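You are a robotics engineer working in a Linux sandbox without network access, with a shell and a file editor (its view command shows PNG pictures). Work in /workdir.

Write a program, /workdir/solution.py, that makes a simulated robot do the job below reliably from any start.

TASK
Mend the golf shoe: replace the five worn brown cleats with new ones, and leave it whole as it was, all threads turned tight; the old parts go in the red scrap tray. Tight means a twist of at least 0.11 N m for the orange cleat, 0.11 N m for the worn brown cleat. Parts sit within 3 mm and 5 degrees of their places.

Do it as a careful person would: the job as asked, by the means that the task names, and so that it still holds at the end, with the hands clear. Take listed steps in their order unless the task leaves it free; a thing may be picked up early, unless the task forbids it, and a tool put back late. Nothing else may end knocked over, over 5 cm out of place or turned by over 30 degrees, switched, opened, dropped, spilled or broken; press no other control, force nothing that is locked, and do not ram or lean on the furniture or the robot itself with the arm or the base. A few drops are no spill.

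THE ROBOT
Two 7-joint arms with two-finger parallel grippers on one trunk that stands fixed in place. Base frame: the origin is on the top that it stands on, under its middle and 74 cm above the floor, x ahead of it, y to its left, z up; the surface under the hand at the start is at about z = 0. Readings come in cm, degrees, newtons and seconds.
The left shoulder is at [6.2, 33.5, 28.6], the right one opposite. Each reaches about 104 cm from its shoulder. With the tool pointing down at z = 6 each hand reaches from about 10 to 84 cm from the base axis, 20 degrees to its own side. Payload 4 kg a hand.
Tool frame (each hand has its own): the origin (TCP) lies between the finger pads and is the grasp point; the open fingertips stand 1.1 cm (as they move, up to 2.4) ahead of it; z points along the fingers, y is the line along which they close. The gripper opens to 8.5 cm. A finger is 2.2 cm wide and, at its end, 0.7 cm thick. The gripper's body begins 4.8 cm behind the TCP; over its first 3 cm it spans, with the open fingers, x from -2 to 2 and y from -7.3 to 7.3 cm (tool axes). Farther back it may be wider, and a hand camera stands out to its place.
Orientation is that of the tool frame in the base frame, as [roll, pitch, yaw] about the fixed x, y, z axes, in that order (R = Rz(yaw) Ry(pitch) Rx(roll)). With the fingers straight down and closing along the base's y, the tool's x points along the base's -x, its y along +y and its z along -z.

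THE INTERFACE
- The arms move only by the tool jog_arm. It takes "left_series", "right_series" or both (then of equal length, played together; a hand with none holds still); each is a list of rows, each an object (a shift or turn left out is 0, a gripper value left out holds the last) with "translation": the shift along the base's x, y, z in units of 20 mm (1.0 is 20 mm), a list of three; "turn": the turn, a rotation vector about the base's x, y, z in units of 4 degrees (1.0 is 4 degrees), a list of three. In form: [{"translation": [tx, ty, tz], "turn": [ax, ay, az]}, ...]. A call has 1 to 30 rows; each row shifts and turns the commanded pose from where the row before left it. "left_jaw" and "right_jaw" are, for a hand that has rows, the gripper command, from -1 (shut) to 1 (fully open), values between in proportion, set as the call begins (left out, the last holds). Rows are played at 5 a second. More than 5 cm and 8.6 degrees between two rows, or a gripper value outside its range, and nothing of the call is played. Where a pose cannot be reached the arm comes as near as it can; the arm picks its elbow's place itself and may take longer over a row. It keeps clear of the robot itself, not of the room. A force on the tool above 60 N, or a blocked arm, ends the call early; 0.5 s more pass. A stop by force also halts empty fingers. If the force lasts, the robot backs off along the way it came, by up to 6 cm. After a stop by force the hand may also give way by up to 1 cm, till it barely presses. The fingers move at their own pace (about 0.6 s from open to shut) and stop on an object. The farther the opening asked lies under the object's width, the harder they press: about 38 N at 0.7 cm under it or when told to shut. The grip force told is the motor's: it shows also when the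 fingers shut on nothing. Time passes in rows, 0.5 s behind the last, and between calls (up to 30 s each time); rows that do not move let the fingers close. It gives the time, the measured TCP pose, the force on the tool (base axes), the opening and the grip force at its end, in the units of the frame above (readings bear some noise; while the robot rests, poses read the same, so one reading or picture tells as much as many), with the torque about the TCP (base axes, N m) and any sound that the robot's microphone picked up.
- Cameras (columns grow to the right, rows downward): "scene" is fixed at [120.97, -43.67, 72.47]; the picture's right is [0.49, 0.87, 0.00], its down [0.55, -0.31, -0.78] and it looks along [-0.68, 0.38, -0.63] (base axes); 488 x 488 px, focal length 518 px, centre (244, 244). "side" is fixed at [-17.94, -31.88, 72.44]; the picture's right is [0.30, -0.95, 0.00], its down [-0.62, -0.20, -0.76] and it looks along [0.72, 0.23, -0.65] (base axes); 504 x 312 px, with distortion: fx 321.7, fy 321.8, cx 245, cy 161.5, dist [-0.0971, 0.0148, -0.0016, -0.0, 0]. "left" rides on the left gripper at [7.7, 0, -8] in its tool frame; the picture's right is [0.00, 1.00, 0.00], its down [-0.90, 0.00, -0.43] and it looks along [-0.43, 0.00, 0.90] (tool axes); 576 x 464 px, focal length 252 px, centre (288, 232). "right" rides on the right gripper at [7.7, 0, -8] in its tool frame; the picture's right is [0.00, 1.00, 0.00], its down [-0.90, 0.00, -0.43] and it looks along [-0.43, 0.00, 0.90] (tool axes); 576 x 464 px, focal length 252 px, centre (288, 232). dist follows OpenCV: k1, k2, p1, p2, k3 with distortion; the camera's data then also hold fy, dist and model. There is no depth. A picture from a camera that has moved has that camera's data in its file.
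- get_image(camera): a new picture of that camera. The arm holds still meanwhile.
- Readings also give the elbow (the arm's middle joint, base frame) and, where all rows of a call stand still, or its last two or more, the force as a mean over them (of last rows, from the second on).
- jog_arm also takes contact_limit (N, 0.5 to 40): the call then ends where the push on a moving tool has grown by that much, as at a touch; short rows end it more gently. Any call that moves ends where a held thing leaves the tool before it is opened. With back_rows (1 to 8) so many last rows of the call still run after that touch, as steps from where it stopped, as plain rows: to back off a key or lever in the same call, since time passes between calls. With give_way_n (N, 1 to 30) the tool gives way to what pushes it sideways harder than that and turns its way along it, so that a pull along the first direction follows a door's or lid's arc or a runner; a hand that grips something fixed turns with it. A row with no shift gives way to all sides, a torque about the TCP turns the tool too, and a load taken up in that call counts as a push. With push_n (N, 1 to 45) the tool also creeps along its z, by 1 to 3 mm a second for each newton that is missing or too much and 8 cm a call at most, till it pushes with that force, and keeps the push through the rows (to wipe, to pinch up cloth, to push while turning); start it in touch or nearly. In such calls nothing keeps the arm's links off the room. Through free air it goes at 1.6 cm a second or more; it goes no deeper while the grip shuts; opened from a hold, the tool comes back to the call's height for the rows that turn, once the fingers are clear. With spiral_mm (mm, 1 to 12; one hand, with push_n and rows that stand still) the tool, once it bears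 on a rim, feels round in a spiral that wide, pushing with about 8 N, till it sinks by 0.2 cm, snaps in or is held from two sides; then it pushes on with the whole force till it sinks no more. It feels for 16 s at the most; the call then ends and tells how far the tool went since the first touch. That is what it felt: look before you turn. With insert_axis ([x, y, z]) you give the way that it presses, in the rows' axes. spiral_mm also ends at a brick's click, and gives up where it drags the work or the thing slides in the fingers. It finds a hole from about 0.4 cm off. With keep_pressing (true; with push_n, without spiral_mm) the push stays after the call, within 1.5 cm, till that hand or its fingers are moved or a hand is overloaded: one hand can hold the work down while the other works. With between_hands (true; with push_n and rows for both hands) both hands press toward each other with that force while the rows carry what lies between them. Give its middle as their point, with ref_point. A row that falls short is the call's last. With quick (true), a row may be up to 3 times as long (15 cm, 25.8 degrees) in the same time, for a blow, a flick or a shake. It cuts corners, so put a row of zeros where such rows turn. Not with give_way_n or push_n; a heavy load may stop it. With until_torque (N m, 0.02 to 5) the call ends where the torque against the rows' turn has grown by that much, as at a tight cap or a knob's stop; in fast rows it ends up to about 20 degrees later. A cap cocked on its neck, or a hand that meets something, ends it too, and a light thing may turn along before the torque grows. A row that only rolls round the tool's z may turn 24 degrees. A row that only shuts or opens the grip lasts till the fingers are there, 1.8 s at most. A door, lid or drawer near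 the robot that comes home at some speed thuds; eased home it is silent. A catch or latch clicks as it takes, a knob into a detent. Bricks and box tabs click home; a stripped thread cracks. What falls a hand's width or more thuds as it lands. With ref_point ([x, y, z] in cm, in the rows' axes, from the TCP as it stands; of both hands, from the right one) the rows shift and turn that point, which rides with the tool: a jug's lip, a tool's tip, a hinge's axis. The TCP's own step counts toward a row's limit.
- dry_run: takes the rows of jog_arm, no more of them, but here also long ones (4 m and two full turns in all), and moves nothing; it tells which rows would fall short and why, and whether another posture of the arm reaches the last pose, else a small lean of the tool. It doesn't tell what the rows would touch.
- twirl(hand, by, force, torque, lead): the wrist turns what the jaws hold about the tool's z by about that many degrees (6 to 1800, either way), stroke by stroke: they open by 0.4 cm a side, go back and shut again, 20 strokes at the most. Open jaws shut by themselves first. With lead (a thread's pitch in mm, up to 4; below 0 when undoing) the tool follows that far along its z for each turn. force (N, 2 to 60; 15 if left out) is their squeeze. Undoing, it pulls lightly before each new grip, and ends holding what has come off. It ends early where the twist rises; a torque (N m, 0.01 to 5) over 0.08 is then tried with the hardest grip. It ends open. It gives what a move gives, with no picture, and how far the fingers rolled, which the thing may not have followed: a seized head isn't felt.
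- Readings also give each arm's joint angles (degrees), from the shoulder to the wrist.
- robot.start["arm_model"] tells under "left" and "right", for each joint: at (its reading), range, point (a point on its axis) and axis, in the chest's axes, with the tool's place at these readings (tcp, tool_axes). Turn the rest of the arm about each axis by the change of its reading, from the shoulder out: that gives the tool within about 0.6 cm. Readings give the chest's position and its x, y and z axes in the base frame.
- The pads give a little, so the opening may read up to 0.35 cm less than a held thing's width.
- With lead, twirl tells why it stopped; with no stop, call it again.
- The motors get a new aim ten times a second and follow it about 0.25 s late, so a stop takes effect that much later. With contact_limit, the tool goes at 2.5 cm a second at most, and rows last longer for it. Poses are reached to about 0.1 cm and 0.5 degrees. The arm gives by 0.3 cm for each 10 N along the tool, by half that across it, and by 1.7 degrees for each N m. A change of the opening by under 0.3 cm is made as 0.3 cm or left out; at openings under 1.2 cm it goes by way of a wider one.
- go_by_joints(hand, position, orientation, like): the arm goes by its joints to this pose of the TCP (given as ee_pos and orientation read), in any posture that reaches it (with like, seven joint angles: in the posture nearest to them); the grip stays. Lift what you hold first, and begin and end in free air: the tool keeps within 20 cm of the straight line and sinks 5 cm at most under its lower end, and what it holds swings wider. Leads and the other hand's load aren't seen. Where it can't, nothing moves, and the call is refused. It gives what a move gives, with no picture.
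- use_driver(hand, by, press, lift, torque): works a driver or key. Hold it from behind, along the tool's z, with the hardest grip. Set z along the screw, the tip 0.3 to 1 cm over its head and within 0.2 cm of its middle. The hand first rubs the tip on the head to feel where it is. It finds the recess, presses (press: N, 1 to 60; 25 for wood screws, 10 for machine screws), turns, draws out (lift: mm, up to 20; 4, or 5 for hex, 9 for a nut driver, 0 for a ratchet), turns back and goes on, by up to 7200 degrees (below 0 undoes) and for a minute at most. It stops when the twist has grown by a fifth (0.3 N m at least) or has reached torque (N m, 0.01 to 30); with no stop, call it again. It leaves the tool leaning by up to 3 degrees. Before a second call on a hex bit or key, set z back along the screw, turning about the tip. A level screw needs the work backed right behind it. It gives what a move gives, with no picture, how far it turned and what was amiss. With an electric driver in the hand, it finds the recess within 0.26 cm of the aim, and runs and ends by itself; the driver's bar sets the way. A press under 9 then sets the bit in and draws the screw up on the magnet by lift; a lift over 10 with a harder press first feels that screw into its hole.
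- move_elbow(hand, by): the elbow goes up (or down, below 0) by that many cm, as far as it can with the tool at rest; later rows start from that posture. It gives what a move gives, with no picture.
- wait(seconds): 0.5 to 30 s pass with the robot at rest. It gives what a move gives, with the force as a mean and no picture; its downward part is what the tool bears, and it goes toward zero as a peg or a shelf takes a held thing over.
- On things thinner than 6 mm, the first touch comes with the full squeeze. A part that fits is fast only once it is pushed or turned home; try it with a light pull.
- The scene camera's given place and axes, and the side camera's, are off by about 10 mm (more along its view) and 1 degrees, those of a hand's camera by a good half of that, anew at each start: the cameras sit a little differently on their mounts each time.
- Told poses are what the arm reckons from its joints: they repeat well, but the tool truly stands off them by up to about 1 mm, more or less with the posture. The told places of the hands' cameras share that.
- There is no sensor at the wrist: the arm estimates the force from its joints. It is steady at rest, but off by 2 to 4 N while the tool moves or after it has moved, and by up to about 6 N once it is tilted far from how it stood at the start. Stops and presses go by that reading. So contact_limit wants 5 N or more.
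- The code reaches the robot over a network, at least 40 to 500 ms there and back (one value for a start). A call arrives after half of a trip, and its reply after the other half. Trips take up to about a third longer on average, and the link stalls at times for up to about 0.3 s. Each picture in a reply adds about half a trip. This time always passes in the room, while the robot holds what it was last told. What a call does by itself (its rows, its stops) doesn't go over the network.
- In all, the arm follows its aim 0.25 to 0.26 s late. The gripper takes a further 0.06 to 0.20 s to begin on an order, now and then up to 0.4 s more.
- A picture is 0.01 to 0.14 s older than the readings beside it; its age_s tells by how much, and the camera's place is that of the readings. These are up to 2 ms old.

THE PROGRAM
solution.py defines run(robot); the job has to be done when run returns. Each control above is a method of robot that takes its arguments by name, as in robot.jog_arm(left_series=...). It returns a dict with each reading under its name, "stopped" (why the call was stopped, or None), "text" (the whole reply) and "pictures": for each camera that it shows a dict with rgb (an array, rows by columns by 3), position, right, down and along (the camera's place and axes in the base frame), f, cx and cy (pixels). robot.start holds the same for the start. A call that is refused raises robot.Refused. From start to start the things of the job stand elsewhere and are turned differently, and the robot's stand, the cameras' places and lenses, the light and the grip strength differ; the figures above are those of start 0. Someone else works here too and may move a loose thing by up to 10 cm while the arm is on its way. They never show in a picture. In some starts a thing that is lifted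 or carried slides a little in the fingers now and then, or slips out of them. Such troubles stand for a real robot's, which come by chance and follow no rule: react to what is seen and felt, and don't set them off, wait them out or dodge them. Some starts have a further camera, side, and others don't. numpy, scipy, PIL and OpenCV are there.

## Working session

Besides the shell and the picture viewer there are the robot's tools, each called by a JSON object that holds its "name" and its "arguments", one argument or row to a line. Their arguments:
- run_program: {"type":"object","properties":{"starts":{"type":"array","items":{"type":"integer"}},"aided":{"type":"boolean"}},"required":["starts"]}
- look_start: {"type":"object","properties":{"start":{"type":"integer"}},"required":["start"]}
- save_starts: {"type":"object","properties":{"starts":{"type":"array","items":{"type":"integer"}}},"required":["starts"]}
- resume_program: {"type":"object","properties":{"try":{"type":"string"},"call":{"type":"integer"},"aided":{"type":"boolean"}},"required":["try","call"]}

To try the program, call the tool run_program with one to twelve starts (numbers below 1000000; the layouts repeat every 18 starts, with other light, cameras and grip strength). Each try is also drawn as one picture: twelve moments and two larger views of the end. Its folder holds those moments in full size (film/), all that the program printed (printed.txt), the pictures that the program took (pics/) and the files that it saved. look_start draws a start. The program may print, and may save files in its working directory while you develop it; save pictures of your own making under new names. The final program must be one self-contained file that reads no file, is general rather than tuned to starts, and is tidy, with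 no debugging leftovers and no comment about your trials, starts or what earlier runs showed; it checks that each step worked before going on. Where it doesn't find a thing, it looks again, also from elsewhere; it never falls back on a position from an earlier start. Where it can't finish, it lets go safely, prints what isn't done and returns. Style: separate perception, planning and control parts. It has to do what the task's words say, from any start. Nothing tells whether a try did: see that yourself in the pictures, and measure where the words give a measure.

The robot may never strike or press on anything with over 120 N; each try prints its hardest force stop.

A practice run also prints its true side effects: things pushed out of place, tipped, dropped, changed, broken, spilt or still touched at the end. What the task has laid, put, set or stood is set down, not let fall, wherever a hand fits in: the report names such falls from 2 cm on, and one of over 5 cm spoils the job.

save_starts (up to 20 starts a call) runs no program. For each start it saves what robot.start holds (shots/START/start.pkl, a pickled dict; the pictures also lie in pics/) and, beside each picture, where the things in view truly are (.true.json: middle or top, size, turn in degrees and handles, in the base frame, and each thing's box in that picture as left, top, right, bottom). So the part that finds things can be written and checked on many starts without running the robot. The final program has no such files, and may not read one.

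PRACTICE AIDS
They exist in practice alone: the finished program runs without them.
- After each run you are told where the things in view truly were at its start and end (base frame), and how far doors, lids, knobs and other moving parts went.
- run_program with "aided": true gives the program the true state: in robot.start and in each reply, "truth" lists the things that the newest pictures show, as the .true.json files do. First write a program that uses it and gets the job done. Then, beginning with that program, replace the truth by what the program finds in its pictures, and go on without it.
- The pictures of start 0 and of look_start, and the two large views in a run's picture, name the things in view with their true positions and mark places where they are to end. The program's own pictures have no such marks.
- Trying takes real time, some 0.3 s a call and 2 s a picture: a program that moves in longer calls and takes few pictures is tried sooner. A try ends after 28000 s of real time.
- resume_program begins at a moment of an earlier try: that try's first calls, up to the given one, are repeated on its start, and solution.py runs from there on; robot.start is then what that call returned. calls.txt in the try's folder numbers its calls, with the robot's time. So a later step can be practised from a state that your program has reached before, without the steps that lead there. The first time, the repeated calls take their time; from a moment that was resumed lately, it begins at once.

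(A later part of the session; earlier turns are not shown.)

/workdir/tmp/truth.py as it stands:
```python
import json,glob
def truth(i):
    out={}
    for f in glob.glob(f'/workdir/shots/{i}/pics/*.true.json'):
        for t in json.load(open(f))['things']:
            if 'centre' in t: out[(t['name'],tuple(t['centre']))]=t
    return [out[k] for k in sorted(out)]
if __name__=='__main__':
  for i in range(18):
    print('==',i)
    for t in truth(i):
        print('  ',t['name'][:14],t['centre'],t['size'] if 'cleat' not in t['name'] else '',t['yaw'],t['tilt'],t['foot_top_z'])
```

```bash
cd /workdir && cat dev/p7_*.py
```

```text
class Hand:
    """What one arm does with the cleats. A step that does not work raises Trouble."""
    SHUT, FIRM = 0.0, 2.0  # the openings to ask for a hard grip on a cleat, and for a gentler one
    TIGHT = 0.15  # N m

    def __init__(self, robot, side, layout):
        self.arm, self.layout = Arm(robot, side), layout
        self.reach = self.arm.reach
        self.kind, self.held = None, None  # the cleat in the fingers, and its pose in the tool frame
        self.opening = WORK_GAP  # how wide the fingers stood when they were last open
        self.shoe = None  # the shoe's pose as this arm measures it
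        self.let_go_at, self.dropped = None, False
        self.checked_tray = None
        self.failed_travels = 0  # in a row

    # ---- Moving and looking

    def space(self, but=None, gap=None):
        loaded = self.held is not None
        return Space(self.reach, self.layout.solids(but), gap or self.arm.gap, loaded, self.layout.ground)

    def grip(self, opening):
        """Closes the fingers; tells whether they have stopped on a cleat as they should."""
        least, most = GRIP_WIDTHS[self.opening]
        self.arm.set_gap(opening)
        return least < self.arm.gap < most

    def check(self, stopped=None):
        """Raises Trouble if the cleat has left the fingers or the move was stopped."""
        if self.held is not None and stopped:
            self.arm.jog([{}] * 3)
        if self.held is not None and self.arm.gap < 0.3:
            self.layout.watched.add(self.kind)
            self.empty()
            self.dropped = True
            raise Trouble("the cleat has slipped out of the fingers")
        if stopped:
            raise Trouble(f"the arm was stopped: {stopped}")

    def empty(self):
        self.let_go_at = self.arm.pose(self.held.p)
        self.kind, self.held = None, None

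    def open(self, gap=WORK_GAP):
        self.opening = gap
        if abs(self.arm.gap - gap) > 0.2:
            self.arm.set_gap(gap)

    def travel(self, goal):
        """Goes to a pose by a clear way; False if there is none."""
        for route in itertools.islice(self.space().routes(self.arm.pose, goal), 3):
            if self.arm.can_follow(route):
                self.check(self.arm.follow(route, 3.0 if self.held is not None else 4.0))
                self.arm.raise_elbow()
                self.failed_travels = 0
                return self.arm.is_at(goal)
        self.failed_travels += 1
        return False

    def travel_to_any(self, plans, pose_of, purpose):
        for plan in itertools.islice(plans, 5):
            if self.travel(pose_of(plan)):
                return plan
        raise Trouble(f"no way to {purpose}")

    def load_solids(self):
        return [] if self.held is None else [Solid(self.arm.pose(self.held.p) + corners(*[(-1.6, 1.6)] * 3))]

    def look(self):
        view = self.arm.picture()
        self.layout.notice(view, self.load_solids())
        return view

    def look_at(self, target, distance, others=()):
        """A view of the target, from another side than the other views if possible; None if there is none."""
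        eyes = [view.camera.p for view in others]
        for pose in itertools.islice(self.space(target).viewpoints(target, distance, self.arm.pose, eyes), 4):
            if self.travel(pose):
                return self.look()
        return None

    def back_off(self, distance):
        """Draws the hand back along the fingers or upward, whichever leaves more room."""
        space, now = self.space(self.arm.pose((0, 0, FINGER_TIP))), self.arm.pose
        ways = [[self.reach.within(p) for p in straight(now, now.shifted(distance * way))] for way in (-now.axis, UP)]
        self.arm.follow(max(ways, key=lambda way: min(space.clearance(p) for p in way)), contact_limit=15)

    def park(self):
        """Goes to this arm's own side, high up."""
        bearing, rolls = np.sign(self.reach.shoulder[1]) * 45, (np.clip(self.reach.roll(self.arm.pose), -120, 120), 0)
        self.travel_to_any(rolls, lambda roll: self.reach.high_pose(bearing, roll, 30), "park the arm")

    def recover(self):
        """Gets the hand clear after a step that did not work."""
        if self.held is None:
            self.open(self.opening)
        if self.space().clearance(self.arm.pose) < 1:
            self.back_off(APPROACH)
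        if self.arm.is_wound_up() or self.failed_travels > 8:
            self.back_off(max(40 - self.arm.pose.p[2], 1))
            self.arm.unwind(self.reach.high_pose(azimuth(self.arm.pose.p - self.reach.shoulder), 0, 45))
        self.look()
        if self.dropped:
            self.dropped = False
            self.look_at(self.let_go_at * (1, 1, 0), 36)
            self.look_at(self.layout.shoe((0, 0, SOLE_HEIGHT)), 28)

    def study_sole(self):
        """Looks at the sole from several sides, which also calibrates the camera; gives the views."""
        views = []
        for _ in range(2):
            for x, distance in ((0, 30), (6, 20), (6, 22), (-9, 19), (3, 26), (7, 17)):
                view = self.look_at(self.layout.shoe((x, 0, SOLE_HEIGHT)), distance, views)
                views += [view] if view else []
            with contextlib.suppress(Trouble):
                shoe, misfit = calibrate(views, calibrate(views, self.layout.shoe)[0])
                if misfit < 1.0:
                    self.shoe = shoe
                    self.layout.set_shoe(shoe)
                    return views
        raise Trouble("the sole's sockets could not be measured")

    # ---- Loose cleats

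    def examine(self, sighting):
        """The pose of a loose cleat."""
        self.open()
        views, best, best_match = [], None, 0.8
        for distance in (19, 18, 21):
            view = self.look_at(sighting.p, distance, views)
            if view is None:
                break
            for other in views:
                cleat, match = find_cleat([other, view], sighting.p, sighting.kind, self.layout.furniture())
                if match > best_match:
                    sight = unit(cleat.p - other.camera.p) + unit(cleat.p - view.camera.p)
                    best, best_match = self.layout.settled(cleat, sight), match
            if best_match > 0.89 or (views and sighting not in self.layout.loose):
                break
            views.append(view)
        if best is None:
            raise Trouble("the cleat could not be made out where it was seen")
        return best

    def aim(self, cleat, kind):
        """How far a cleat now is from where it was, if the camera can see that place."""
        if self.space(cleat.p).share_in_sight(self.arm.pose, cleat.p) < 0.6:
            return np.zeros(3)
        view = self.arm.picture()
        seen, match = find_again(view, cleat, kind, self.layout.furniture())
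        if match < 0.75 or np.linalg.norm(seen.p - cleat.p) > 0.9:
            raise Trouble("the cleat has moved")
        return (seen.p - cleat.p) * (1, 1, 0)

    def pick(self, cleat, kind, grasps, gap):
        self.open(gap)
        grasp = self.travel_to_any(grasps, lambda g: grasp_way(g)[0][0], "the cleat")
        shift = self.aim(cleat, kind)
        cleat, grasp = cleat.shifted(shift), grasp.shifted(shift)
        self.arm.follow([grasp_way(grasp)[0][0]])
        if self.arm.feel_toward(grasp.shifted(-0.3 * grasp.axis), 0.3) > 0.4:
            raise Trouble("the fingers met something on their way to the cleat")
        self.take(cleat, kind, grasp)
        self.check(self.arm.follow(grasp_way(self.arm.pose)[1]))

    def take(self, cleat, kind, grasp):
        """Closes on a cleat that lies between the fingers, and lifts it a little."""
        shift = self.aim(cleat, kind)
        self.arm.feel_toward(grasp.shifted(shift), 0.12)
        if not self.grip(self.SHUT):
            raise Trouble("the fingers did not close on the cleat")
        held = self.arm.pose.inverse() @ cleat.shifted(shift)
        self.kind, self.held = kind, Pose(held.p * (1, 0, 1), held.R)
        self.layout.forget(cleat.p)
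        self.check(self.arm.shift(LIFT * UP, 0.3))

    def set_down(self, taker=None):
        """Stands the held cleat on a bare place and opens the fingers; gives the regrip that would follow."""
        places = plan_staging(self.space(), self.layout, self.held, self.arm.pose, taker)
        place = self.travel_to_any(places, lambda p: regrip_at(*p, self.held).release.shifted(1.5 * UP), "a bare place")
        self.look()
        plan = regrip_at(*place, self.held)
        if self.space().room(plan.release)[1] < 0.3:
            raise Trouble("the place for the cleat is no longer bare")
        self.check(self.arm.follow([plan.release.shifted(0.7 * UP)]))
        self.lay_down(plan.release.shifted(-0.6 * UP), 1.0)
        return plan

    def lay_down(self, lowest, leeway):
        """Lowers the held cleat till it rests, at most the leeway above the lowest pose, and lets go."""
        short = self.arm.feel_toward(lowest, 0.12, leeway)
        self.check()
        if short > leeway + 1:
            raise Trouble("something is in the way of the cleat")
        self.arm.shift(0.2 * UP)
        self.layout.remember(self.kind, self.arm.pose(self.held.p))
        self.open()
        self.empty()

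    def put_aside(self, taker=None):
        self.set_down(taker or self.reach)
        self.back_off(APPROACH)

    def regrip(self):
        """Sets the new cleat down and takes it again, its stem more nearly ahead."""
        plan = self.set_down()
        self.check(self.arm.follow(plan.swing(), 0.5, 5.0))
        self.take(plan.cleat, NEW, plan.grasp)
        self.check(self.arm.shift(2 * UP))

    def scrap(self):
        """Lays the worn cleat in the tray."""
        layout = self.layout
        poses = plan_scrapping(self.space(), layout, self.held)
        pose = self.travel_to_any(poses, lambda p: p.shifted(4 * UP), "the tray")
        tray = layout.places["tray"]
        for height in (4.0, 0.9):
            if self.arm.feel_toward(pose.shifted(height * UP), 0.3) < 0.5:
                self.check()
                share, fit = layout.agreement(self.look(), "tray", self.load_solids(), enough=0.1)
                if layout.places["tray"] is tray and (fit > 0.5 or share < 0.1 or tray is self.checked_tray):
                    continue
            self.check(self.arm.follow([pose.shifted(4 * UP)]))
            self.check_tray()
            raise Trouble("the tray is not where it was")
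        self.checked_tray = None
        self.lay_down(pose.shifted(-0.7 * UP), 1.2)
        self.arm.shift(4 * UP, 1.0)

    def check_tray(self):
        """Looks at the tray from afar, and notes its pose if it fits."""
        layout = self.layout
        view = self.look_at(layout.places["tray"].p, 36)
        if view:
            layout.follow_place(view, "tray", self.load_solids(), 1.0)
            if layout.agreement(view, "tray", self.load_solids())[1] > 0.65:
                self.checked_tray = layout.places["tray"]

    # ---- Cleats in the sole

    def hover(self, index, angle):
        """Brings the open fingers over a socket, ready for a stroke by this angle."""
        socket = self.layout.socket(index)
        self.open(NARROW_GAP)
        over = Pose(socket + UP * (FINGER_TIP + 1.7), plan_stroke(self.space(socket), socket, angle))
        if np.linalg.norm((self.arm.pose.p - socket) * (3, 3, 1)) < FINGER_TIP + 3:
            raised = Pose(over.p, self.arm.pose.R)
            self.check(self.arm.follow([raised] + self.reach.sweep(raised, over)))
        elif not self.travel(over):
            raise Trouble("no way to the socket")
        if not self.arm.is_at(over, 0.08, 0.7):
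            self.arm.follow([over])
        return over

    def grip_seated(self, index, over, opening, height=0.2):
        """Goes down from the hovering pose till the fingertips are this high over the sole, and grips."""
        if self.arm.feel_toward(over.shifted((height - 1.7) * UP), 0.3) >= 0.45 or not self.grip(opening):
            self.layout.doubt(index)
            raise Trouble("the fingers did not close on the cleat in the sole")

    def comes_away(self, height):
        """Pulls lightly; tells whether the gripped cleat lets the tool rise clearly over this height."""
        for _ in range(6):
            self.arm.shift(0.22 * UP)
            if self.arm.pose.p[2] > height + 0.28:
                return True
            if self.arm.force[2] < -9:
                break
        return False

    def unscrew(self, index):
        """Turns a cleat out of its socket and holds it."""
        layout = self.layout
        for _ in range(5):
            self.grip_seated(index, self.hover(index, STROKE), self.SHUT)
            held = Pose(self.arm.pose.local(layout.socket(index) + UP * (HEAD_HALF + 0.1)), self.arm.pose.R.T)
            self.check(self.arm.twist(self.arm.pose.p, STROKE, THREAD_LEAD * STROKE / 360))
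            if self.comes_away(self.arm.pose.p[2]):
                self.kind, self.held, layout.sockets[index] = layout.sockets[index], held, EMPTY
                self.check(self.arm.shift(2.5 * UP))
                return
            self.open(NARROW_GAP)
        raise Trouble("the cleat does not come out of the sole")

    def start_thread(self, index):
        """Sets the held cleat into a socket and gives it its first turn; False if its thread does not take."""
        socket = self.layout.socket(index)
        axes = plan_stroke(self.space(socket), socket, -STROKE)
        over = lambda height: Pose(socket + UP * (height + HEAD_HALF + STEM_LENGTH) - axes @ self.held.p, axes)
        if not self.travel(over(2.0)):
            raise Trouble("no way to the socket")
        for feel_round in (False, True):
            if not self.seat_stem(socket, over):
                break
            height = self.arm.pose.p[2]
            if feel_round:
                self.arm.jog([{}] * 2, push_n=8, spiral_mm=4)
            self.check(self.arm.twist(self.arm.pose(self.held.p), -STROKE, push_n=8))
            if not self.comes_away(height):
                self.kind, self.held, self.layout.sockets[index] = None, None, NEW
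                self.open(NARROW_GAP)
                return True
            self.check(self.arm.shift(1.5 * UP))
            self.check(self.arm.follow(self.reach.sweep(self.arm.pose, over(2.0))))
        self.check(self.arm.follow([over(2.0)]))
        return False

    def seat_stem(self, socket, over):
        """Stands the stem on the sole till it is seen in the socket's middle; False if it is not seen upright."""
        for attempt in range(3):
            self.check(self.arm.follow([self.arm.pose.shifted(0.7 * UP)] * bool(attempt) + [over(0.6)], 0.5))
            self.arm.feel_toward(over(-0.8), 0.12, 1.2)
            self.check()
            resting = Pose(socket + UP * (HEAD_HALF + STEM_LENGTH - 0.07), self.arm.pose.R @ self.held.R)
            seen, match = find_again(self.arm.picture(), resting, NEW)
            if match < 0.75:
                return False
            self.held = Pose(self.arm.pose.local(seen.p), self.held.R)
            if np.linalg.norm((seen.p - socket)[:2]) < 0.17:
                break
        return True

    def spin(self, index):
        """How a seated new cleat is turned, from 0 to 60 degrees."""
        seat = Pose(self.layout.socket(index) + UP * HEAD_HALF, np.eye(3))
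        seen, match = find_again(self.look(), seat, NEW, rise=0.2)
        if match < 0.7 or np.linalg.norm((seen.p - seat.p)[:2]) > 0.4:
            self.layout.doubt(index)
            raise Trouble("the new cleat is not seen in its socket")
        return seen.yaw % 60

    def turn_on(self, index, over, angle, opening):
        """One clockwise stroke; gives the twist that the cleat bears at its end."""
        sink = THREAD_LEAD * angle / 360
        self.grip_seated(index, over, opening, 0.2 + sink)
        self.check(self.arm.twist(self.arm.pose.p, -angle, -sink))
        loaded = self.arm.moment[2]
        self.open(NARROW_GAP)
        return loaded - self.arm.moment[2]

    def is_tight(self, index):
        """Twists a seated cleat on till enough twist is felt; it is tight if it stays as it is meanwhile."""
        for opening, angle in ((self.FIRM, 25), (self.SHUT, 25), (self.SHUT, 12), (self.SHUT, 18)):
            over = self.hover(index, -25)
            before = self.spin(index)
            torque = self.turn_on(index, over, angle, opening)
            self.hover(index, -25)
            if abs(wrap(self.spin(index) - before, 60)) > 7:
                return False
            if torque > self.TIGHT:
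                break
        return True

    def tighten(self, index, strokes_due):
        """Turns a seated cleat on till it is tight; False if it never gets so."""
        for stroke in range(4):
            if stroke >= strokes_due and self.is_tight(index):
                return True
            self.turn_on(index, self.hover(index, -STROKE), STROKE, self.FIRM if stroke < 2 else self.SHUT)
        return self.is_tight(index)
```

```bash
cd /workdir && cat dev/p3_*.py; cat dev/p6_*.py; cat tmp/common.py; cat tmp/t45.py; cat dev/stress.py
```

```text
# ---- Cleats: found by drawing them and comparing the drawing with the pictures --------

@functools.lru_cache(None)
def cleat_parts(kind):
    """The stem, the disc, the hub and the six legs, as convex sets of points."""
    leg = np.vstack([corners((inner, outer), (-half, half), [z]) for z, inner, outer, half in
                     (LEG if kind == NEW else LEG[:2] + LEG[1:2])])
    body = [np.vstack([ring(radius, z, 18) for radius, z in part]) for part in BODY]
    return body + [leg @ turn_z(60 * k).T for k in range(6)]


class Patch:
    """The part of a view around a cleat, in two layers: its legs' colour and its whole shape."""
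    SIZE, HALF, FINE = 56, 2.3, 3

    def __init__(self, view, centre, kind, solids=()):
        self.view, self.kind = view, kind
        self.frame = Pose(centre, look_along(centre - view.camera.p))
        line = ((np.arange(self.SIZE) + 0.5) / self.SIZE * 2 - 1) * self.HALF
        x, y = np.meshgrid(line, line)
        points = self.frame(np.dstack([x, y, np.zeros_like(x)]))
        colour = lambda name: view.sample(view.colour(name), points)
        self.weight = view.sample(view.free, points) * ramp(np.hypot(x, y), self.HALF, self.HALF - 0.4)
        self.shown = cv2.erode(np.float32(in_sight(solids, view.camera.p, points, 0.4)), np.ones((3, 3)))
        if kind == NEW:
            self.layers = np.dstack([colour("orange"), np.minimum(colour("orange") + colour("black"), 1)])
            dark_ground = cv2.dilate(np.float32(colour("black") > 0.5) * (np.hypot(x, y) > 1.9), np.ones((15, 15)))
            self.weights = np.dstack([self.weight, 0.7 * self.weight * (1 - dark_ground)])
        else:
            self.layers, self.weights = colour("brown")[..., None], self.weight[..., None]
        self.layers = self.soften(self.layers)
        self.points, self.eye = points, self.frame.local(view.camera.p)

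    @staticmethod
    def soften(layers, blur=0.8):
        return cv2.GaussianBlur(np.float32(layers), (0, 0), blur).reshape(layers.shape)

    def draw(self, pose):
        parts = [self.frame.local(pose(part)) for part in cleat_parts(self.kind)]
        crown = sorted(range(2, 9), key=lambda i: -parts[i][:, 2].mean())
        order = [0, 1] + crown if pose.local(self.view.camera.p)[2] > LEG[0][0] else crown + [1, 0]
        size = self.SIZE * self.FINE
        canvas = np.zeros((size, size, 2), np.uint8)
        for i in order:
            flat = parts[i][:, :2] / (1 - parts[i][:, 2:] / self.eye[2])
            outline = cv2.convexHull(np.int32(((flat / self.HALF + 1) * size / 2 - 0.5) * 16))
            cv2.fillConvexPoly(canvas, outline, (255 if i > 2 else 0, 255), shift=4)
        drawing = cv2.resize(canvas, (self.SIZE, self.SIZE), interpolation=cv2.INTER_AREA) / np.float32(255)
        drawing = self.soften(drawing if self.kind == NEW else drawing[..., 1:])
        return np.maximum(drawing * self.shown[..., None], np.minimum(drawing, self.layers))

    def misfit(self, pose):
        return ((self.draw(pose) - self.layers) * self.weights).ravel()

    def match(self, pose):
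        """1 if the cleat is seen just there, 0 if nothing like it is."""
        drawn, seen = self.draw(pose) * self.weights, self.layers * self.weights
        return float((2 * (drawn * seen).sum((0, 1)) / (1 + (drawn ** 2 + seen ** 2).sum((0, 1)))).min())

    def middle(self):
        """The middle of what has the cleat's colours, and its area in square cm."""
        mass = (self.layers * self.weights).max(-1)
        return (mass[..., None] * self.points).sum((0, 1)) / max(mass.sum(), 1e-6), mass.mean() * 4 * self.HALF ** 2


def look_along(direction):
    """Axes whose z is the direction."""
    z = unit(direction)
    x = unit(np.cross(z, np.eye(3)[np.argmin(abs(z))]))
    return np.column_stack([x, np.cross(z, x), z])


def fit_cleat(patches, guess, leeway=(1, 1, 1, 30, 30), axes=np.eye(3), rounds=10):
    """Moves the guess till it fits; the leeway is for shifts along the axes and turns about their x and y."""
    steps = np.array([0.04, 0.04, 0.04, 2.0, 2.0, 2.0])
    stiffness = 1.5 * steps / np.r_[leeway, 100]

    def pose_of(x):
        d = x * steps
        return Pose(guess.p + axes @ d[:3], turn_about(axes @ (d[3], d[4], 0)) @ guess.R @ turn_z(d[5]))

    def residuals(x):
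        return np.concatenate([patch.misfit(pose_of(x)) for patch in patches] + [x * stiffness])

    x, now = np.zeros(6), residuals(np.zeros(6))
    for _ in range(rounds):
        slopes = np.column_stack([(residuals(x + e) - residuals(x - e)) / 2 for e in np.eye(6)])
        step = np.linalg.solve(slopes.T @ slopes + 0.01 * np.eye(6), -slopes.T @ now)
        tried = min(((x + k * step, residuals(x + k * step)) for k in (0.5, 1, 2)), key=lambda t: t[1] @ t[1])
        if tried[1] @ tried[1] > 0.997 * (now @ now):
            break
        x, now = tried
    return pose_of(x), float(now @ now)


def squared_misfit(patches, pose):
    return sum(np.sum(patch.misfit(pose) ** 2) for patch in patches)


def best_fit(patches, guesses, keep=2, **options):
    """Fits the most promising guesses; gives the best pose and its worst match."""
    promising = sorted(guesses, key=lambda g: squared_misfit(patches, g))[:keep]
    pose, _ = min((fit_cleat(patches, g, **options) for g in promising), key=lambda fit: fit[1])
    return pose, min(patch.match(pose) for patch in patches)


def spins(centre, axis):
    return [Pose(centre, look_along(axis) @ turn_z(spin)) for spin in (0, 15, 30, 45)]


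def centred_patch(view, centre, kind, solids=()):
    """A patch whose middle has been moved across the line of sight onto the cleat's colours."""
    patch = Patch(view, centre, kind, solids)
    for _ in range(3):
        middle, area = patch.middle()
        if area < 0.3:
            break
        patch = Patch(view, middle, kind, solids)
    return patch


def triangulate(patches):
    """The point nearest to the patches' lines of sight."""
    flatten = [np.eye(3) - np.outer(p.frame.axis, p.frame.axis) + 1e-3 * np.eye(3) for p in patches]
    return np.linalg.solve(sum(flatten), sum(f @ p.frame.p for f, p in zip(flatten, patches)))


def find_cleat(views, near, kind, solids):
    """The pose of a loose cleat, however it lies, from views from different sides; and its match."""
    centre = triangulate([centred_patch(view, near, kind) for view in views])
    axes = [UP, -UP] + [turn_z(bearing) @ turn_about([0, lean, 0]) @ UP
                        for lean in (27, 58, 90, 125, 155) for bearing in range(0, 360, 30)]
    patches = [Patch(view, centre, kind, solids) for view in views]
    guesses = [min(spins(centre, axis), key=lambda g: squared_misfit(patches, g)) for axis in axes]
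    pose, _ = best_fit(patches, guesses, 10)
    patches = [Patch(view, pose.p, kind, solids) for view in views]
    pose, match = best_fit(patches, [pose])
    plumb = UP * np.sign(pose.axis[2])
    lean = angle_between(pose.axis, plumb)
    if lean < 22:
        level, level_match = best_fit(patches, spins(pose.p, plumb), 1, leeway=(1, 1, 1, 0.01, 0.01))
        if lean < 10 or squared_misfit(patches, level) < 1.3 * squared_misfit(patches, pose):
            return level, level_match
    return pose, match


def find_again(view, cleat, kind, solids=(), rise=0.03):
    """A cleat that lies as before, at about the same height and place; and its match."""
    guesses = [g for d in np.r_[ring(0.4, 0, 6), np.zeros((1, 3))] for g in spins(cleat.p + d, cleat.axis)]
    return best_fit([Patch(view, cleat.p, kind, solids)], guesses, leeway=(1, 1, rise, 2, 2))


def spot_cleats(view, kind, low, high, z, step=0.25):
    """Places at height z, between two corners, where the view shows something like a cleat."""
    x, y = np.meshgrid(np.arange(low[0], high[0], step), np.arange(low[1], high[1], step))
    points = np.dstack([x, y, np.full_like(x, z)])
    u, v = np.meshgrid(*[np.arange(-10, 11) * step] * 2)
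    disc, rim = np.hypot(u, v) < 1.2, abs(np.hypot(u, v) - 2.15) < 0.3
    mean = lambda layer, part: cv2.filter2D(layer, -1, np.float32(part / part.sum()))
    colour = lambda name: view.sample(view.colour(name) * view.free, points)
    brown, orange, on_red = colour("brown"), colour("orange"), mean(colour("red"), rim) > 0.35
    if kind == WORN:
        score = np.where(on_red, mean(brown - orange, disc), mean(brown - 3 * orange, disc) - mean(brown, rim)) - 0.05
    else:
        dark, whole = colour("black") * (1 - brown), mean(view.sample(view.free, points), rim) > 0.99
        sides = [mean(dark, rim & (u * dx + v * dy > 1.5)) for dx, dy, _ in ring(1, 0, 8)]
        upside_down = (mean(dark + orange, disc) - np.max(sides, axis=0) - 0.25) * (whole & ~on_red)
        score = np.maximum(1.6 * (mean(orange, disc) - mean(orange, rim) - on_red * mean(brown, disc)), upside_down)
    score = cv2.GaussianBlur(np.float32(score), (0, 0), 1.5)
    peaks = (score > 0.22) & (score >= cv2.dilate(score, np.uint8(np.hypot(u, v) < 2.1)))
    return [p for p in points[peaks] if is_plain(view, p)]


def is_plain(view, point):
    """Whether the view is near and steep enough to show a cleat at the point."""
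    return view.scale(point) > 3.5 and angle_between(view.camera.p - point, UP) < 65


def socket_state(views, socket):
    """What a socket holds, or None if no view shows it."""
    points, amounts = socket + np.r_[ring(0.85, 0.5, 18), ring(1.0, 0.5, 18)], []
    for view in views:
        if view.sample(view.free, points).mean() > 0.7:
            amounts.append([view.sample(view.colour(name), points).mean() for name in ("orange", "brown", "white")])
    return (NEW, WORN, EMPTY)[int(np.argmax(np.mean(amounts, axis=0) * (1.5, 1, 1)))] if amounts else None


def calibrate(views, shoe):
    """Finds the camera's mount and the shoe's pose from the cleats on the sole; gives that pose and the misfit."""
    mount, seats = views[0].mount, np.c_[SOCKETS, np.full(len(SOCKETS), SOLE_HEIGHT + HEAD_HALF)]
    sightings = []
    for view, seat in itertools.product(views, seats):
        centre = shoe(seat)
        if view.sample(view.free, centre + ring(1.5, 0)).min() > 0.5 and angle_between(view.camera.p - centre, UP) < 62:
            patch = max((centred_patch(view, centre, kind) for kind in (NEW, WORN)),
                        key=lambda p: (p.layers[..., 0] * p.weight).sum())
            across = look_along(patch.frame.axis)
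            pose, match = best_fit([patch], spins(patch.frame.p, UP), 1, leeway=(1, 1, 0.02, 0.3, 0.3), axes=across)
            if match > 0.85:
                sightings.append((view, seat, view.project(pose.p)))
    if len(sightings) < 10:
        raise Trouble("too few cleats seen on the sole")

    def pixel_errors(x):
        correction, sole = Pose(x[:3], turn_about(x[3:6])), Pose.flat(*x[6:])
        return np.array([view.project(sole(seat), view.told @ correction) - pixel for view, seat, pixel in sightings])

    def residuals(x):
        return np.r_[pixel_errors(x).ravel() / 0.5, x[:3] / 0.6, x[3:6] / 0.7, x[9] / 0.1]

    first = np.r_[mount.error, shoe.p[:2], shoe.yaw, 0]
    x = least_squares(residuals, least_squares(residuals, first).x, loss="soft_l1").x
    mount.error, mount.known = x[:6], True
    for view in views:
        view.update()
    return Pose.flat(*x[6:]), float(np.median(np.linalg.norm(pixel_errors(x), axis=1)))


# ======================================================================================
# Control
# ======================================================================================

def shoulder_of(start, side):
    first, second = np.array(start["arm_model"][side]["point"][:2])
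    return np.array(start["chest position"]) + np.r_[first[:2], second[2]] @ np.array(start["chest axes"])


def thinned(start, poses, shift, turn):
    """As few poses as follow the way closely with steps of at most this size."""
    way = [start]
    for pose in poses:
        way += straight(way[-1], pose, shift, turn)
    kept, first = [], 0
    for i in range(1, len(way) - 1):
        chord = way[i + 1].p - way[first].p
        length = max(np.linalg.norm(chord), 1e-6)
        bulge = max(np.linalg.norm(np.cross(p.p - way[first].p, chord)) / length for p in way[first + 1:i + 1])
        doubles_back = (way[i + 1].p - way[i].p) @ (way[i].p - way[first].p) < -1e-4
        if (length > shift or bulge > 0.1 or doubles_back
                or np.linalg.norm(rotation_vector(way[i + 1].R @ way[first].R.T)) > turn):
            kept.append(way[i])
            first = i
    return kept + [way[-1]]


def rows_between(poses):
    return [{"translation": ((b.p - a.p) / 2).tolist(), "turn": (rotation_vector(b.R @ a.R.T) / 4).tolist()}
            for a, b in zip(poses, poses[1:])]


class Arm:
    """One arm: its readings, its moves and its camera."""
    MAX_ROWS = 30

    def __init__(self, robot, side):
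        self.robot, self.side = robot, side
        self.reach = Reach(shoulder_of(robot.start, side))
        self.note(robot.start)
        self.mount = Mount(told_pose(robot.start["pictures"][side]).inverse() @ self.pose)

    def note(self, reply):
        reading = lambda name: np.array(reply[f"{self.side}_{name}"], float)
        axes = Rotation.from_euler("xyz", reading("orientation"), degrees=True).as_matrix()
        self.pose = Pose(reading("ee_pos"), axes)
        self.force, self.moment, self.gap = reading("force"), reading("moment"), float(reading("finger_gap"))
        self.elbow, self.joints = reading("elbow"), reading("joint angles")
        return reply["stopped"]

    def jog(self, rows, **options):
        """Plays the rows; tells why they were stopped, if they were."""
        for i in range(0, len(rows), self.MAX_ROWS):
            stopped = self.note(self.robot.jog_arm(**{f"{self.side}_series": rows[i:i + self.MAX_ROWS]}, **options))
            if stopped:
                return stopped
        return None

    def follow(self, poses, step=1.0, turn=8.2, **options):
        return self.jog(rows_between([self.pose] + thinned(self.pose, poses, step, turn)) + [{}], **options)

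    def shift(self, by, step=0.5, **options):
        return self.follow([self.pose.shifted(by)], step, **options)

    def twist(self, centre, angle, rise=0.0, **options):
        return self.follow(about(self.pose, centre, angle * UP, rise), **options)

    def feel_toward(self, pose, step, sure=0.3):
        """Moves gently till it touches something; a touch more than sure short of the pose is tried again."""
        for _ in range(3):
            before = self.pose.p
            if (not self.follow([pose], step, contact_limit=6) or np.linalg.norm(pose.p - self.pose.p) < sure
                    or np.linalg.norm(self.pose.p - before) < 0.25):
                break
        return float(np.linalg.norm(pose.p - self.pose.p))

    def can_follow(self, poses):
        picks = np.unique(np.linspace(0, len(poses) - 1, self.MAX_ROWS).round().astype(int))
        rows = rows_between([self.pose] + [poses[i] for i in picks])
        try:
            return "every row is in reach" in self.robot.dry_run(**{f"{self.side}_series": rows})["text"]
        except self.robot.Refused:
            return False

    def is_at(self, pose, shift=0.6, turn=3.0):
        return (np.linalg.norm(pose.p - self.pose.p) < shift
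                and np.linalg.norm(rotation_vector(pose.R @ self.pose.R.T)) < turn)

    def raise_elbow(self):
        sag = self.reach.elbow(self.pose)[2] - self.elbow[2]
        if sag > 3:
            with contextlib.suppress(self.robot.Refused):
                self.note(self.robot.move_elbow(hand=self.side, by=float(min(sag, 20))))

    def ease_wrist(self):
        """Rolls the hand back if it stands so near the last joint's stop that its heading hides which way that lies."""
        if abs(self.reach.roll(self.pose)) > 165:
            self.twist(self.pose.p, 40 * np.sign(self.joints[6] * self.reach.shoulder[1]), contact_limit=15)

    def is_wound_up(self):
        return abs(self.joints[2]) > 110 or abs(self.joints[4]) > 115 or self.joints[5] < 0 or abs(self.joints[6]) > 165

    def unwind(self, pose):
        """Goes to a pose in free air by the joints, into a plain posture with the elbow up."""
        bearing = azimuth(pose.p - self.reach.shoulder)
        like = [bearing if self.side == "right" else -bearing, 20, 0, 90, 0, 70, 0]
        angles = Rotation.from_matrix(pose.R).as_euler("xyz", degrees=True)
        with contextlib.suppress(self.robot.Refused):
            self.note(self.robot.go_by_joints(hand=self.side, position=pose.p.tolist(),
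                                              orientation=angles.tolist(), like=like))

    def set_gap(self, gap):
        self.jog([{}] * 3, **{f"{self.side}_jaw": 2 * gap / FULL_GAP - 1})

    def picture(self):
        view = View(self.robot.get_image(camera=self.side)["pictures"][self.side], self.mount, self.gap)
        self.pose = view.tool
        return view
import sys,glob,pickle,json,time,os
sys.path.insert(0,'/workdir/tmp')
from truth import truth
src=''.join(open(f).read() for f in sorted(glob.glob('/workdir/dev/p[0-9]_*.py')))
exec(compile(src,'solution','exec'),globals())
np.set_printoptions(precision=2,suppress=True,linewidth=200)
def true_shoe(i):
    T=truth(i%18); yaw=[t['yaw'] for t in T if 'worn' in t['name']][0]
    P=np.array([t['centre'] for t in T if t['centre'][2]>12 and 'cleat' in t['name']])
    c=P.mean(0)-turn_z(yaw)@np.r_[SOCKETS.mean(0),0]
    return Pose.flat(c[0],c[1],yaw)
def true_thing(i,name):
    for k in (i%18,i%18+18):
        for t in truth(k):
            if name in t['name']:
                P=Pose.flat(*t['centre'][:2],t['yaw'])
                return P@Pose.flat(0,-9.65,0) if name=='leaflet' else P
def start_views(i):
    s=pickle.load(open(f'/workdir/shots/{i}/start.pkl','rb')); out={}
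    for k,p in s['pictures'].items():
        if k in('left','right'):
            out[k]=View(p,Mount(told_pose(p).inverse()@Pose(np.array(s[k+'_ee_pos']),Rotation.from_euler('xyz',s[k+'_orientation'],degrees=True).as_matrix())),s[k+'_finger_gap'])
        else: out[k]=View(p)
    return out
def load_log(run):
    L=pickle.load(open(f'/workdir/runs/{run}/log.pkl','rb')); m={'left':Mount(),'right':Mount()}; out=[]
    for tag,pic,p,R,gap,T,side,q,el in L:
        m[side].tool=told_pose(pic).inverse()@Pose(p,R); v=View(pic,m[side],gap); v.tag=tag; v.truth=T; v.rgb=pic['rgb']; v.side=side; out.append(v)
    return out
def montage(ims,cols=4,sc=1.0,f='/workdir/tmp/a.png'):
    ims=[np.uint8(np.clip(i,0,255)) for i in ims]; ims=[np.dstack([i]*3) if i.ndim==2 else i for i in ims]
    while len(ims)%cols: ims.append(ims[0]*0)
    im=np.vstack([np.hstack(ims[i:i+cols]) for i in range(0,len(ims),cols)])[:,:,::-1]
    cv2.imwrite(f,cv2.resize(im,None,fx=sc,fy=sc,interpolation=cv2.INTER_AREA if sc<1 else cv2.INTER_CUBIC))
RUNS=['011_start0','011_start17','011_start10','012_start28','012_start4','012_start32','012_start38','012_start47','012_start55']
def crop(v,p,r=2.2,n=120,im=None):
    u=v.project(np.array(p,float)); h=r*v.scale(np.array(p,float))
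    M=np.array([[2*h/n,0,u[0]-h],[0,2*h/n,u[1]-h]])
    return cv2.warpAffine(v.image if im is None else im,M,(n,n),flags=cv2.INTER_CUBIC|cv2.WARP_INVERSE_MAP)
def cal_log(run):
    V=load_log(run); e,p,yaw=pickle.load(open('/workdir/tmp/cal.pkl','rb'))[run]
    V[0].mount.error=e; V[0].mount.known=True
    for v in V: v.update()
    return V,Pose.flat(p[0],p[1],yaw,p[2])
def loose_sets(V):
    T={tuple(t['centre']):t for v in V for t in v.truth or [] if 'orange' in t['name'] and 'centre' in t and t['centre'][2]<5}
    for c,t in sorted(T.items()):
        vs=[v for v in V if v.tag=='loose' and np.linalg.norm(np.cross(np.array(c)-v.told.p,v.tool.R@SIGHT))<0.8]
        if len(vs)>=2: yield np.array(c),t,vs
def show_fit(patches,pose):
    out=[]
    for p in patches:
        d=p.draw(pose); im=np.dstack([p.view.sample(p.view.image[...,k].copy(),p.points) for k in range(3)])
        out+=[im,np.dstack([p.layers[...,0],d[...,0],d[...,0]])*255,np.dstack([p.layers[...,-1],d[...,-1],d[...,-1]])*255*p.weights[...,-1:].clip(0.3,1)]
    return out
SH={'left':np.array([6,33,28.56]),'right':np.array([6,-33,28.56])}
def layout_of(run):
    V,sh=cal_log(run); L=Layout(list(SH.values())); L.set_shoe(sh); high=[v for v in V if v.tag=='high']; L.overviews=[v for v in V if v.tag in("high","cal")]; L.watched={NEW,WORN}; L.ground=0
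    for n,ar,w in (('leaflet',sh.p,45),('holder',sh((25,0,0)),18),('tray',sh.p,45)):
        P,s=locate(high,L.MOVABLE[n][0],ar,w,L.shoe_solids); L.set_place(n,P)
    L.sockets=[socket_state([v for v in V if v.tag=='cal'],L.socket(i)) for i in range(7)]
    return V,L
def draw_solids(v,solids,im=None):
    im=np.uint8(np.clip(v.image,0,255)).copy()
    for s in solids:
        x,y=np.meshgrid(np.arange(v.width),np.arange(v.height)); r=np.dstack([(x-v.centre[0])/v.focal[0],(y-v.centre[1])/v.focal[1],np.ones_like(x)])@v.camera.R.T
        m=np.uint8(np.isfinite(s.entry(v.camera.p,r))); cv2.drawContours(im,cv2.findContours(m,cv2.RETR_LIST,cv2.CHAIN_APPROX_NONE)[0],-1,(0,255,0),1)
    return im
def true_layout(i):
    T=list({ (t['name'],tuple(t['centre'])):t for k in (i%18,i%18+18) for t in truth(k)}.values())
    L=Layout(list(SH.values())); sh=true_shoe(i); L.set_shoe(sh)
    L.set_place('tray',true_thing(i,'tray') or sh@Pose.flat(-30,0,0)); L.set_place('holder',true_thing(i,'holder') or HOLD.get(i%18) or locate([start_views(i%18)['scene']],HOLDER,sh((25,0,0)),18,L.shoe_solids)[0]); L.set_place('leaflet',true_thing(i,'leaflet'))
    L.sockets=[NEW]*7; C=[]
    for t in T:
        if 'orange' in t['name'] and t['centre'][2]<6:
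            ax={0:UP,180:-UP}.get(t['tilt'],None)
            if ax is None: ax=turn_z(LEAN_AZ)@turn_about([0,t['tilt'],0])@UP
            c=np.array(t['centre'])+0.2*ax
            if t['tilt']==0: c[2]=0.9+(1.8-0.45 if c[2]>2 else 0)
            if t['tilt']==180: c[2]=0.45
            C.append(Pose(c,look_along(ax))); L.loose.append(Sighting(NEW,c,20))
    side=min(SH,key=lambda s:np.linalg.norm(SH[s]-sh.p))
    return L,C,side
LEAN_AZ=12
HOLD={0:Pose.flat(78.4,-6.8,12),14:Pose.flat(77.8,-11,27),2:Pose.flat(78,-3.5,0),11:Pose.flat(83,-3.5,0)}
def pics(run):
    P,shoe,places=pickle.load(open(f'/workdir/runs/{run}/pics.pkl','rb'))
    def view(i):
        p,cam,gap,tp,tR,err,T,n=P[i]; p=dict(p); p['rgb']=cv2.imdecode(p['rgb'],1); m=Mount(Pose(tp,tR))
        if not err.any(): err=next((q[5] for q in P[i:] if q[1]==cam and q[5].any()),err)
        m.error=err; m.known=True
        v=View(p,m,gap); v.truth=T; v.side=cam; v.rgb=p['rgb']; return v
    view.n=len(P); view.P=P
    L=Layout(list(SH.values())); L.set_shoe(Pose.flat(shoe[0][0],shoe[0][1],shoe[1],shoe[0][2])); L.ground=0; L.watched={NEW}
    for k,(p,y) in places.items(): L.set_place(k,Pose.flat(p[0],p[1],y))
    return view,L
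def nearest_truth(v,p,name='cleat'):
    return min([t for t in v.truth or [] if 'centre' in t and name in t['name'] and 'holder' not in t['name']],key=lambda t:np.linalg.norm(t['centre']-p),default=None)
_pics=pics
def pics(run):
    view,L=_pics(run); L.set_table(*find_table([view(i) for i in range(6)],L.shoe.p,L.furniture())); return view,L
exec(open('/workdir/tmp/common.py').read())
view,L=pics('021_start14'); L.overviews=[view(i) for i in range(12)]; L.sockets=[NEW]*7
v=view(63); held=v.tool.inverse()@Pose(np.array([62.07,-3.12,0.49]),np.diag([1.,-1,-1])); held=Pose(np.array([-0.8,0,2.2]),held.R); print(v.side,held.axis,way_to_rest(angle_in_hand(held.axis)))
R=Reach(SH[v.side]); sp=Space(R,L.solids(),2.43,True); n=0
print([round(s.radius) for s in sp.bulky], L.table.p, L.table_half_sizes)
for radius, bearing in itertools.product(range(34, 82, 4), range(-96, 97, 6)):
    place = R.shoulder * (1, 1, 0) + turn_z(bearing) @ (radius, 0, L.shoe.p[2])
    if np.linalg.norm(place - L.shoe.p) > 50 or not L.is_bare(place, 5.5): continue
    best=max((min(R.slack(p) for p in [pl.release]+straight(pl.release,pl.grasp,10,30)),roll) for roll in range(-100,101,20) for pl in [regrip_at(place,R.heading(place,roll),held)])
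    pl=regrip_at(place,R.heading(place,best[1]),held); n+=1
    if n%3==0: print(place.round(),np.round(best,1),round(min(sp.room(p)[1] for p in pl.swing()[::2]+[pl.grasp]),1),end=' | ')


# ---- practice only: lets cleats fall on purpose, to exercise the recovery
_rng = np.random.default_rng(int(_time.time() * 1000) % 100000); _DROPPED = set()
def _drop(hand, key, xs, ys):
    if key in _DROPPED or hand is not _STATE['job'].main: return
    _DROPPED.add(key)
    p = hand.layout.shoe((_rng.uniform(*xs), _rng.uniform(*ys), 18.0))
    if hand.travel(Pose(p, tool_axes(hand.reach.heading(p, np.clip(hand.reach.roll(hand.arm.pose), -90, 90))))):
        _log('DROP', hand.kind, hand.layout.shoe.local(p))
        hand.arm.set_gap(3.4); hand.arm.set_gap(0.0); hand.check()
_scrap, _thread, _examine = Hand.scrap, Hand.start_thread, Hand.examine
def _s(self):
    _drop(self, ('w', self.layout.sockets.count(WORN)), (-20.5, -14.5), (-4, 4)); return _scrap(self)
def _st(self, index):
    if index % 3 == 0: _drop(self, ('n', index), (-14, 20), (-6.5, 6.5))
    return _thread(self, index)
def _ex(self, s):
    c = _examine(self, s); _log('LIES', s.kind, self.layout.shoe.local(c.p), 'lean %.0f' % angle_between(c.axis, UP)); return c
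Hand.scrap, Hand.start_thread, Hand.examine = _s, _st, _ex
```

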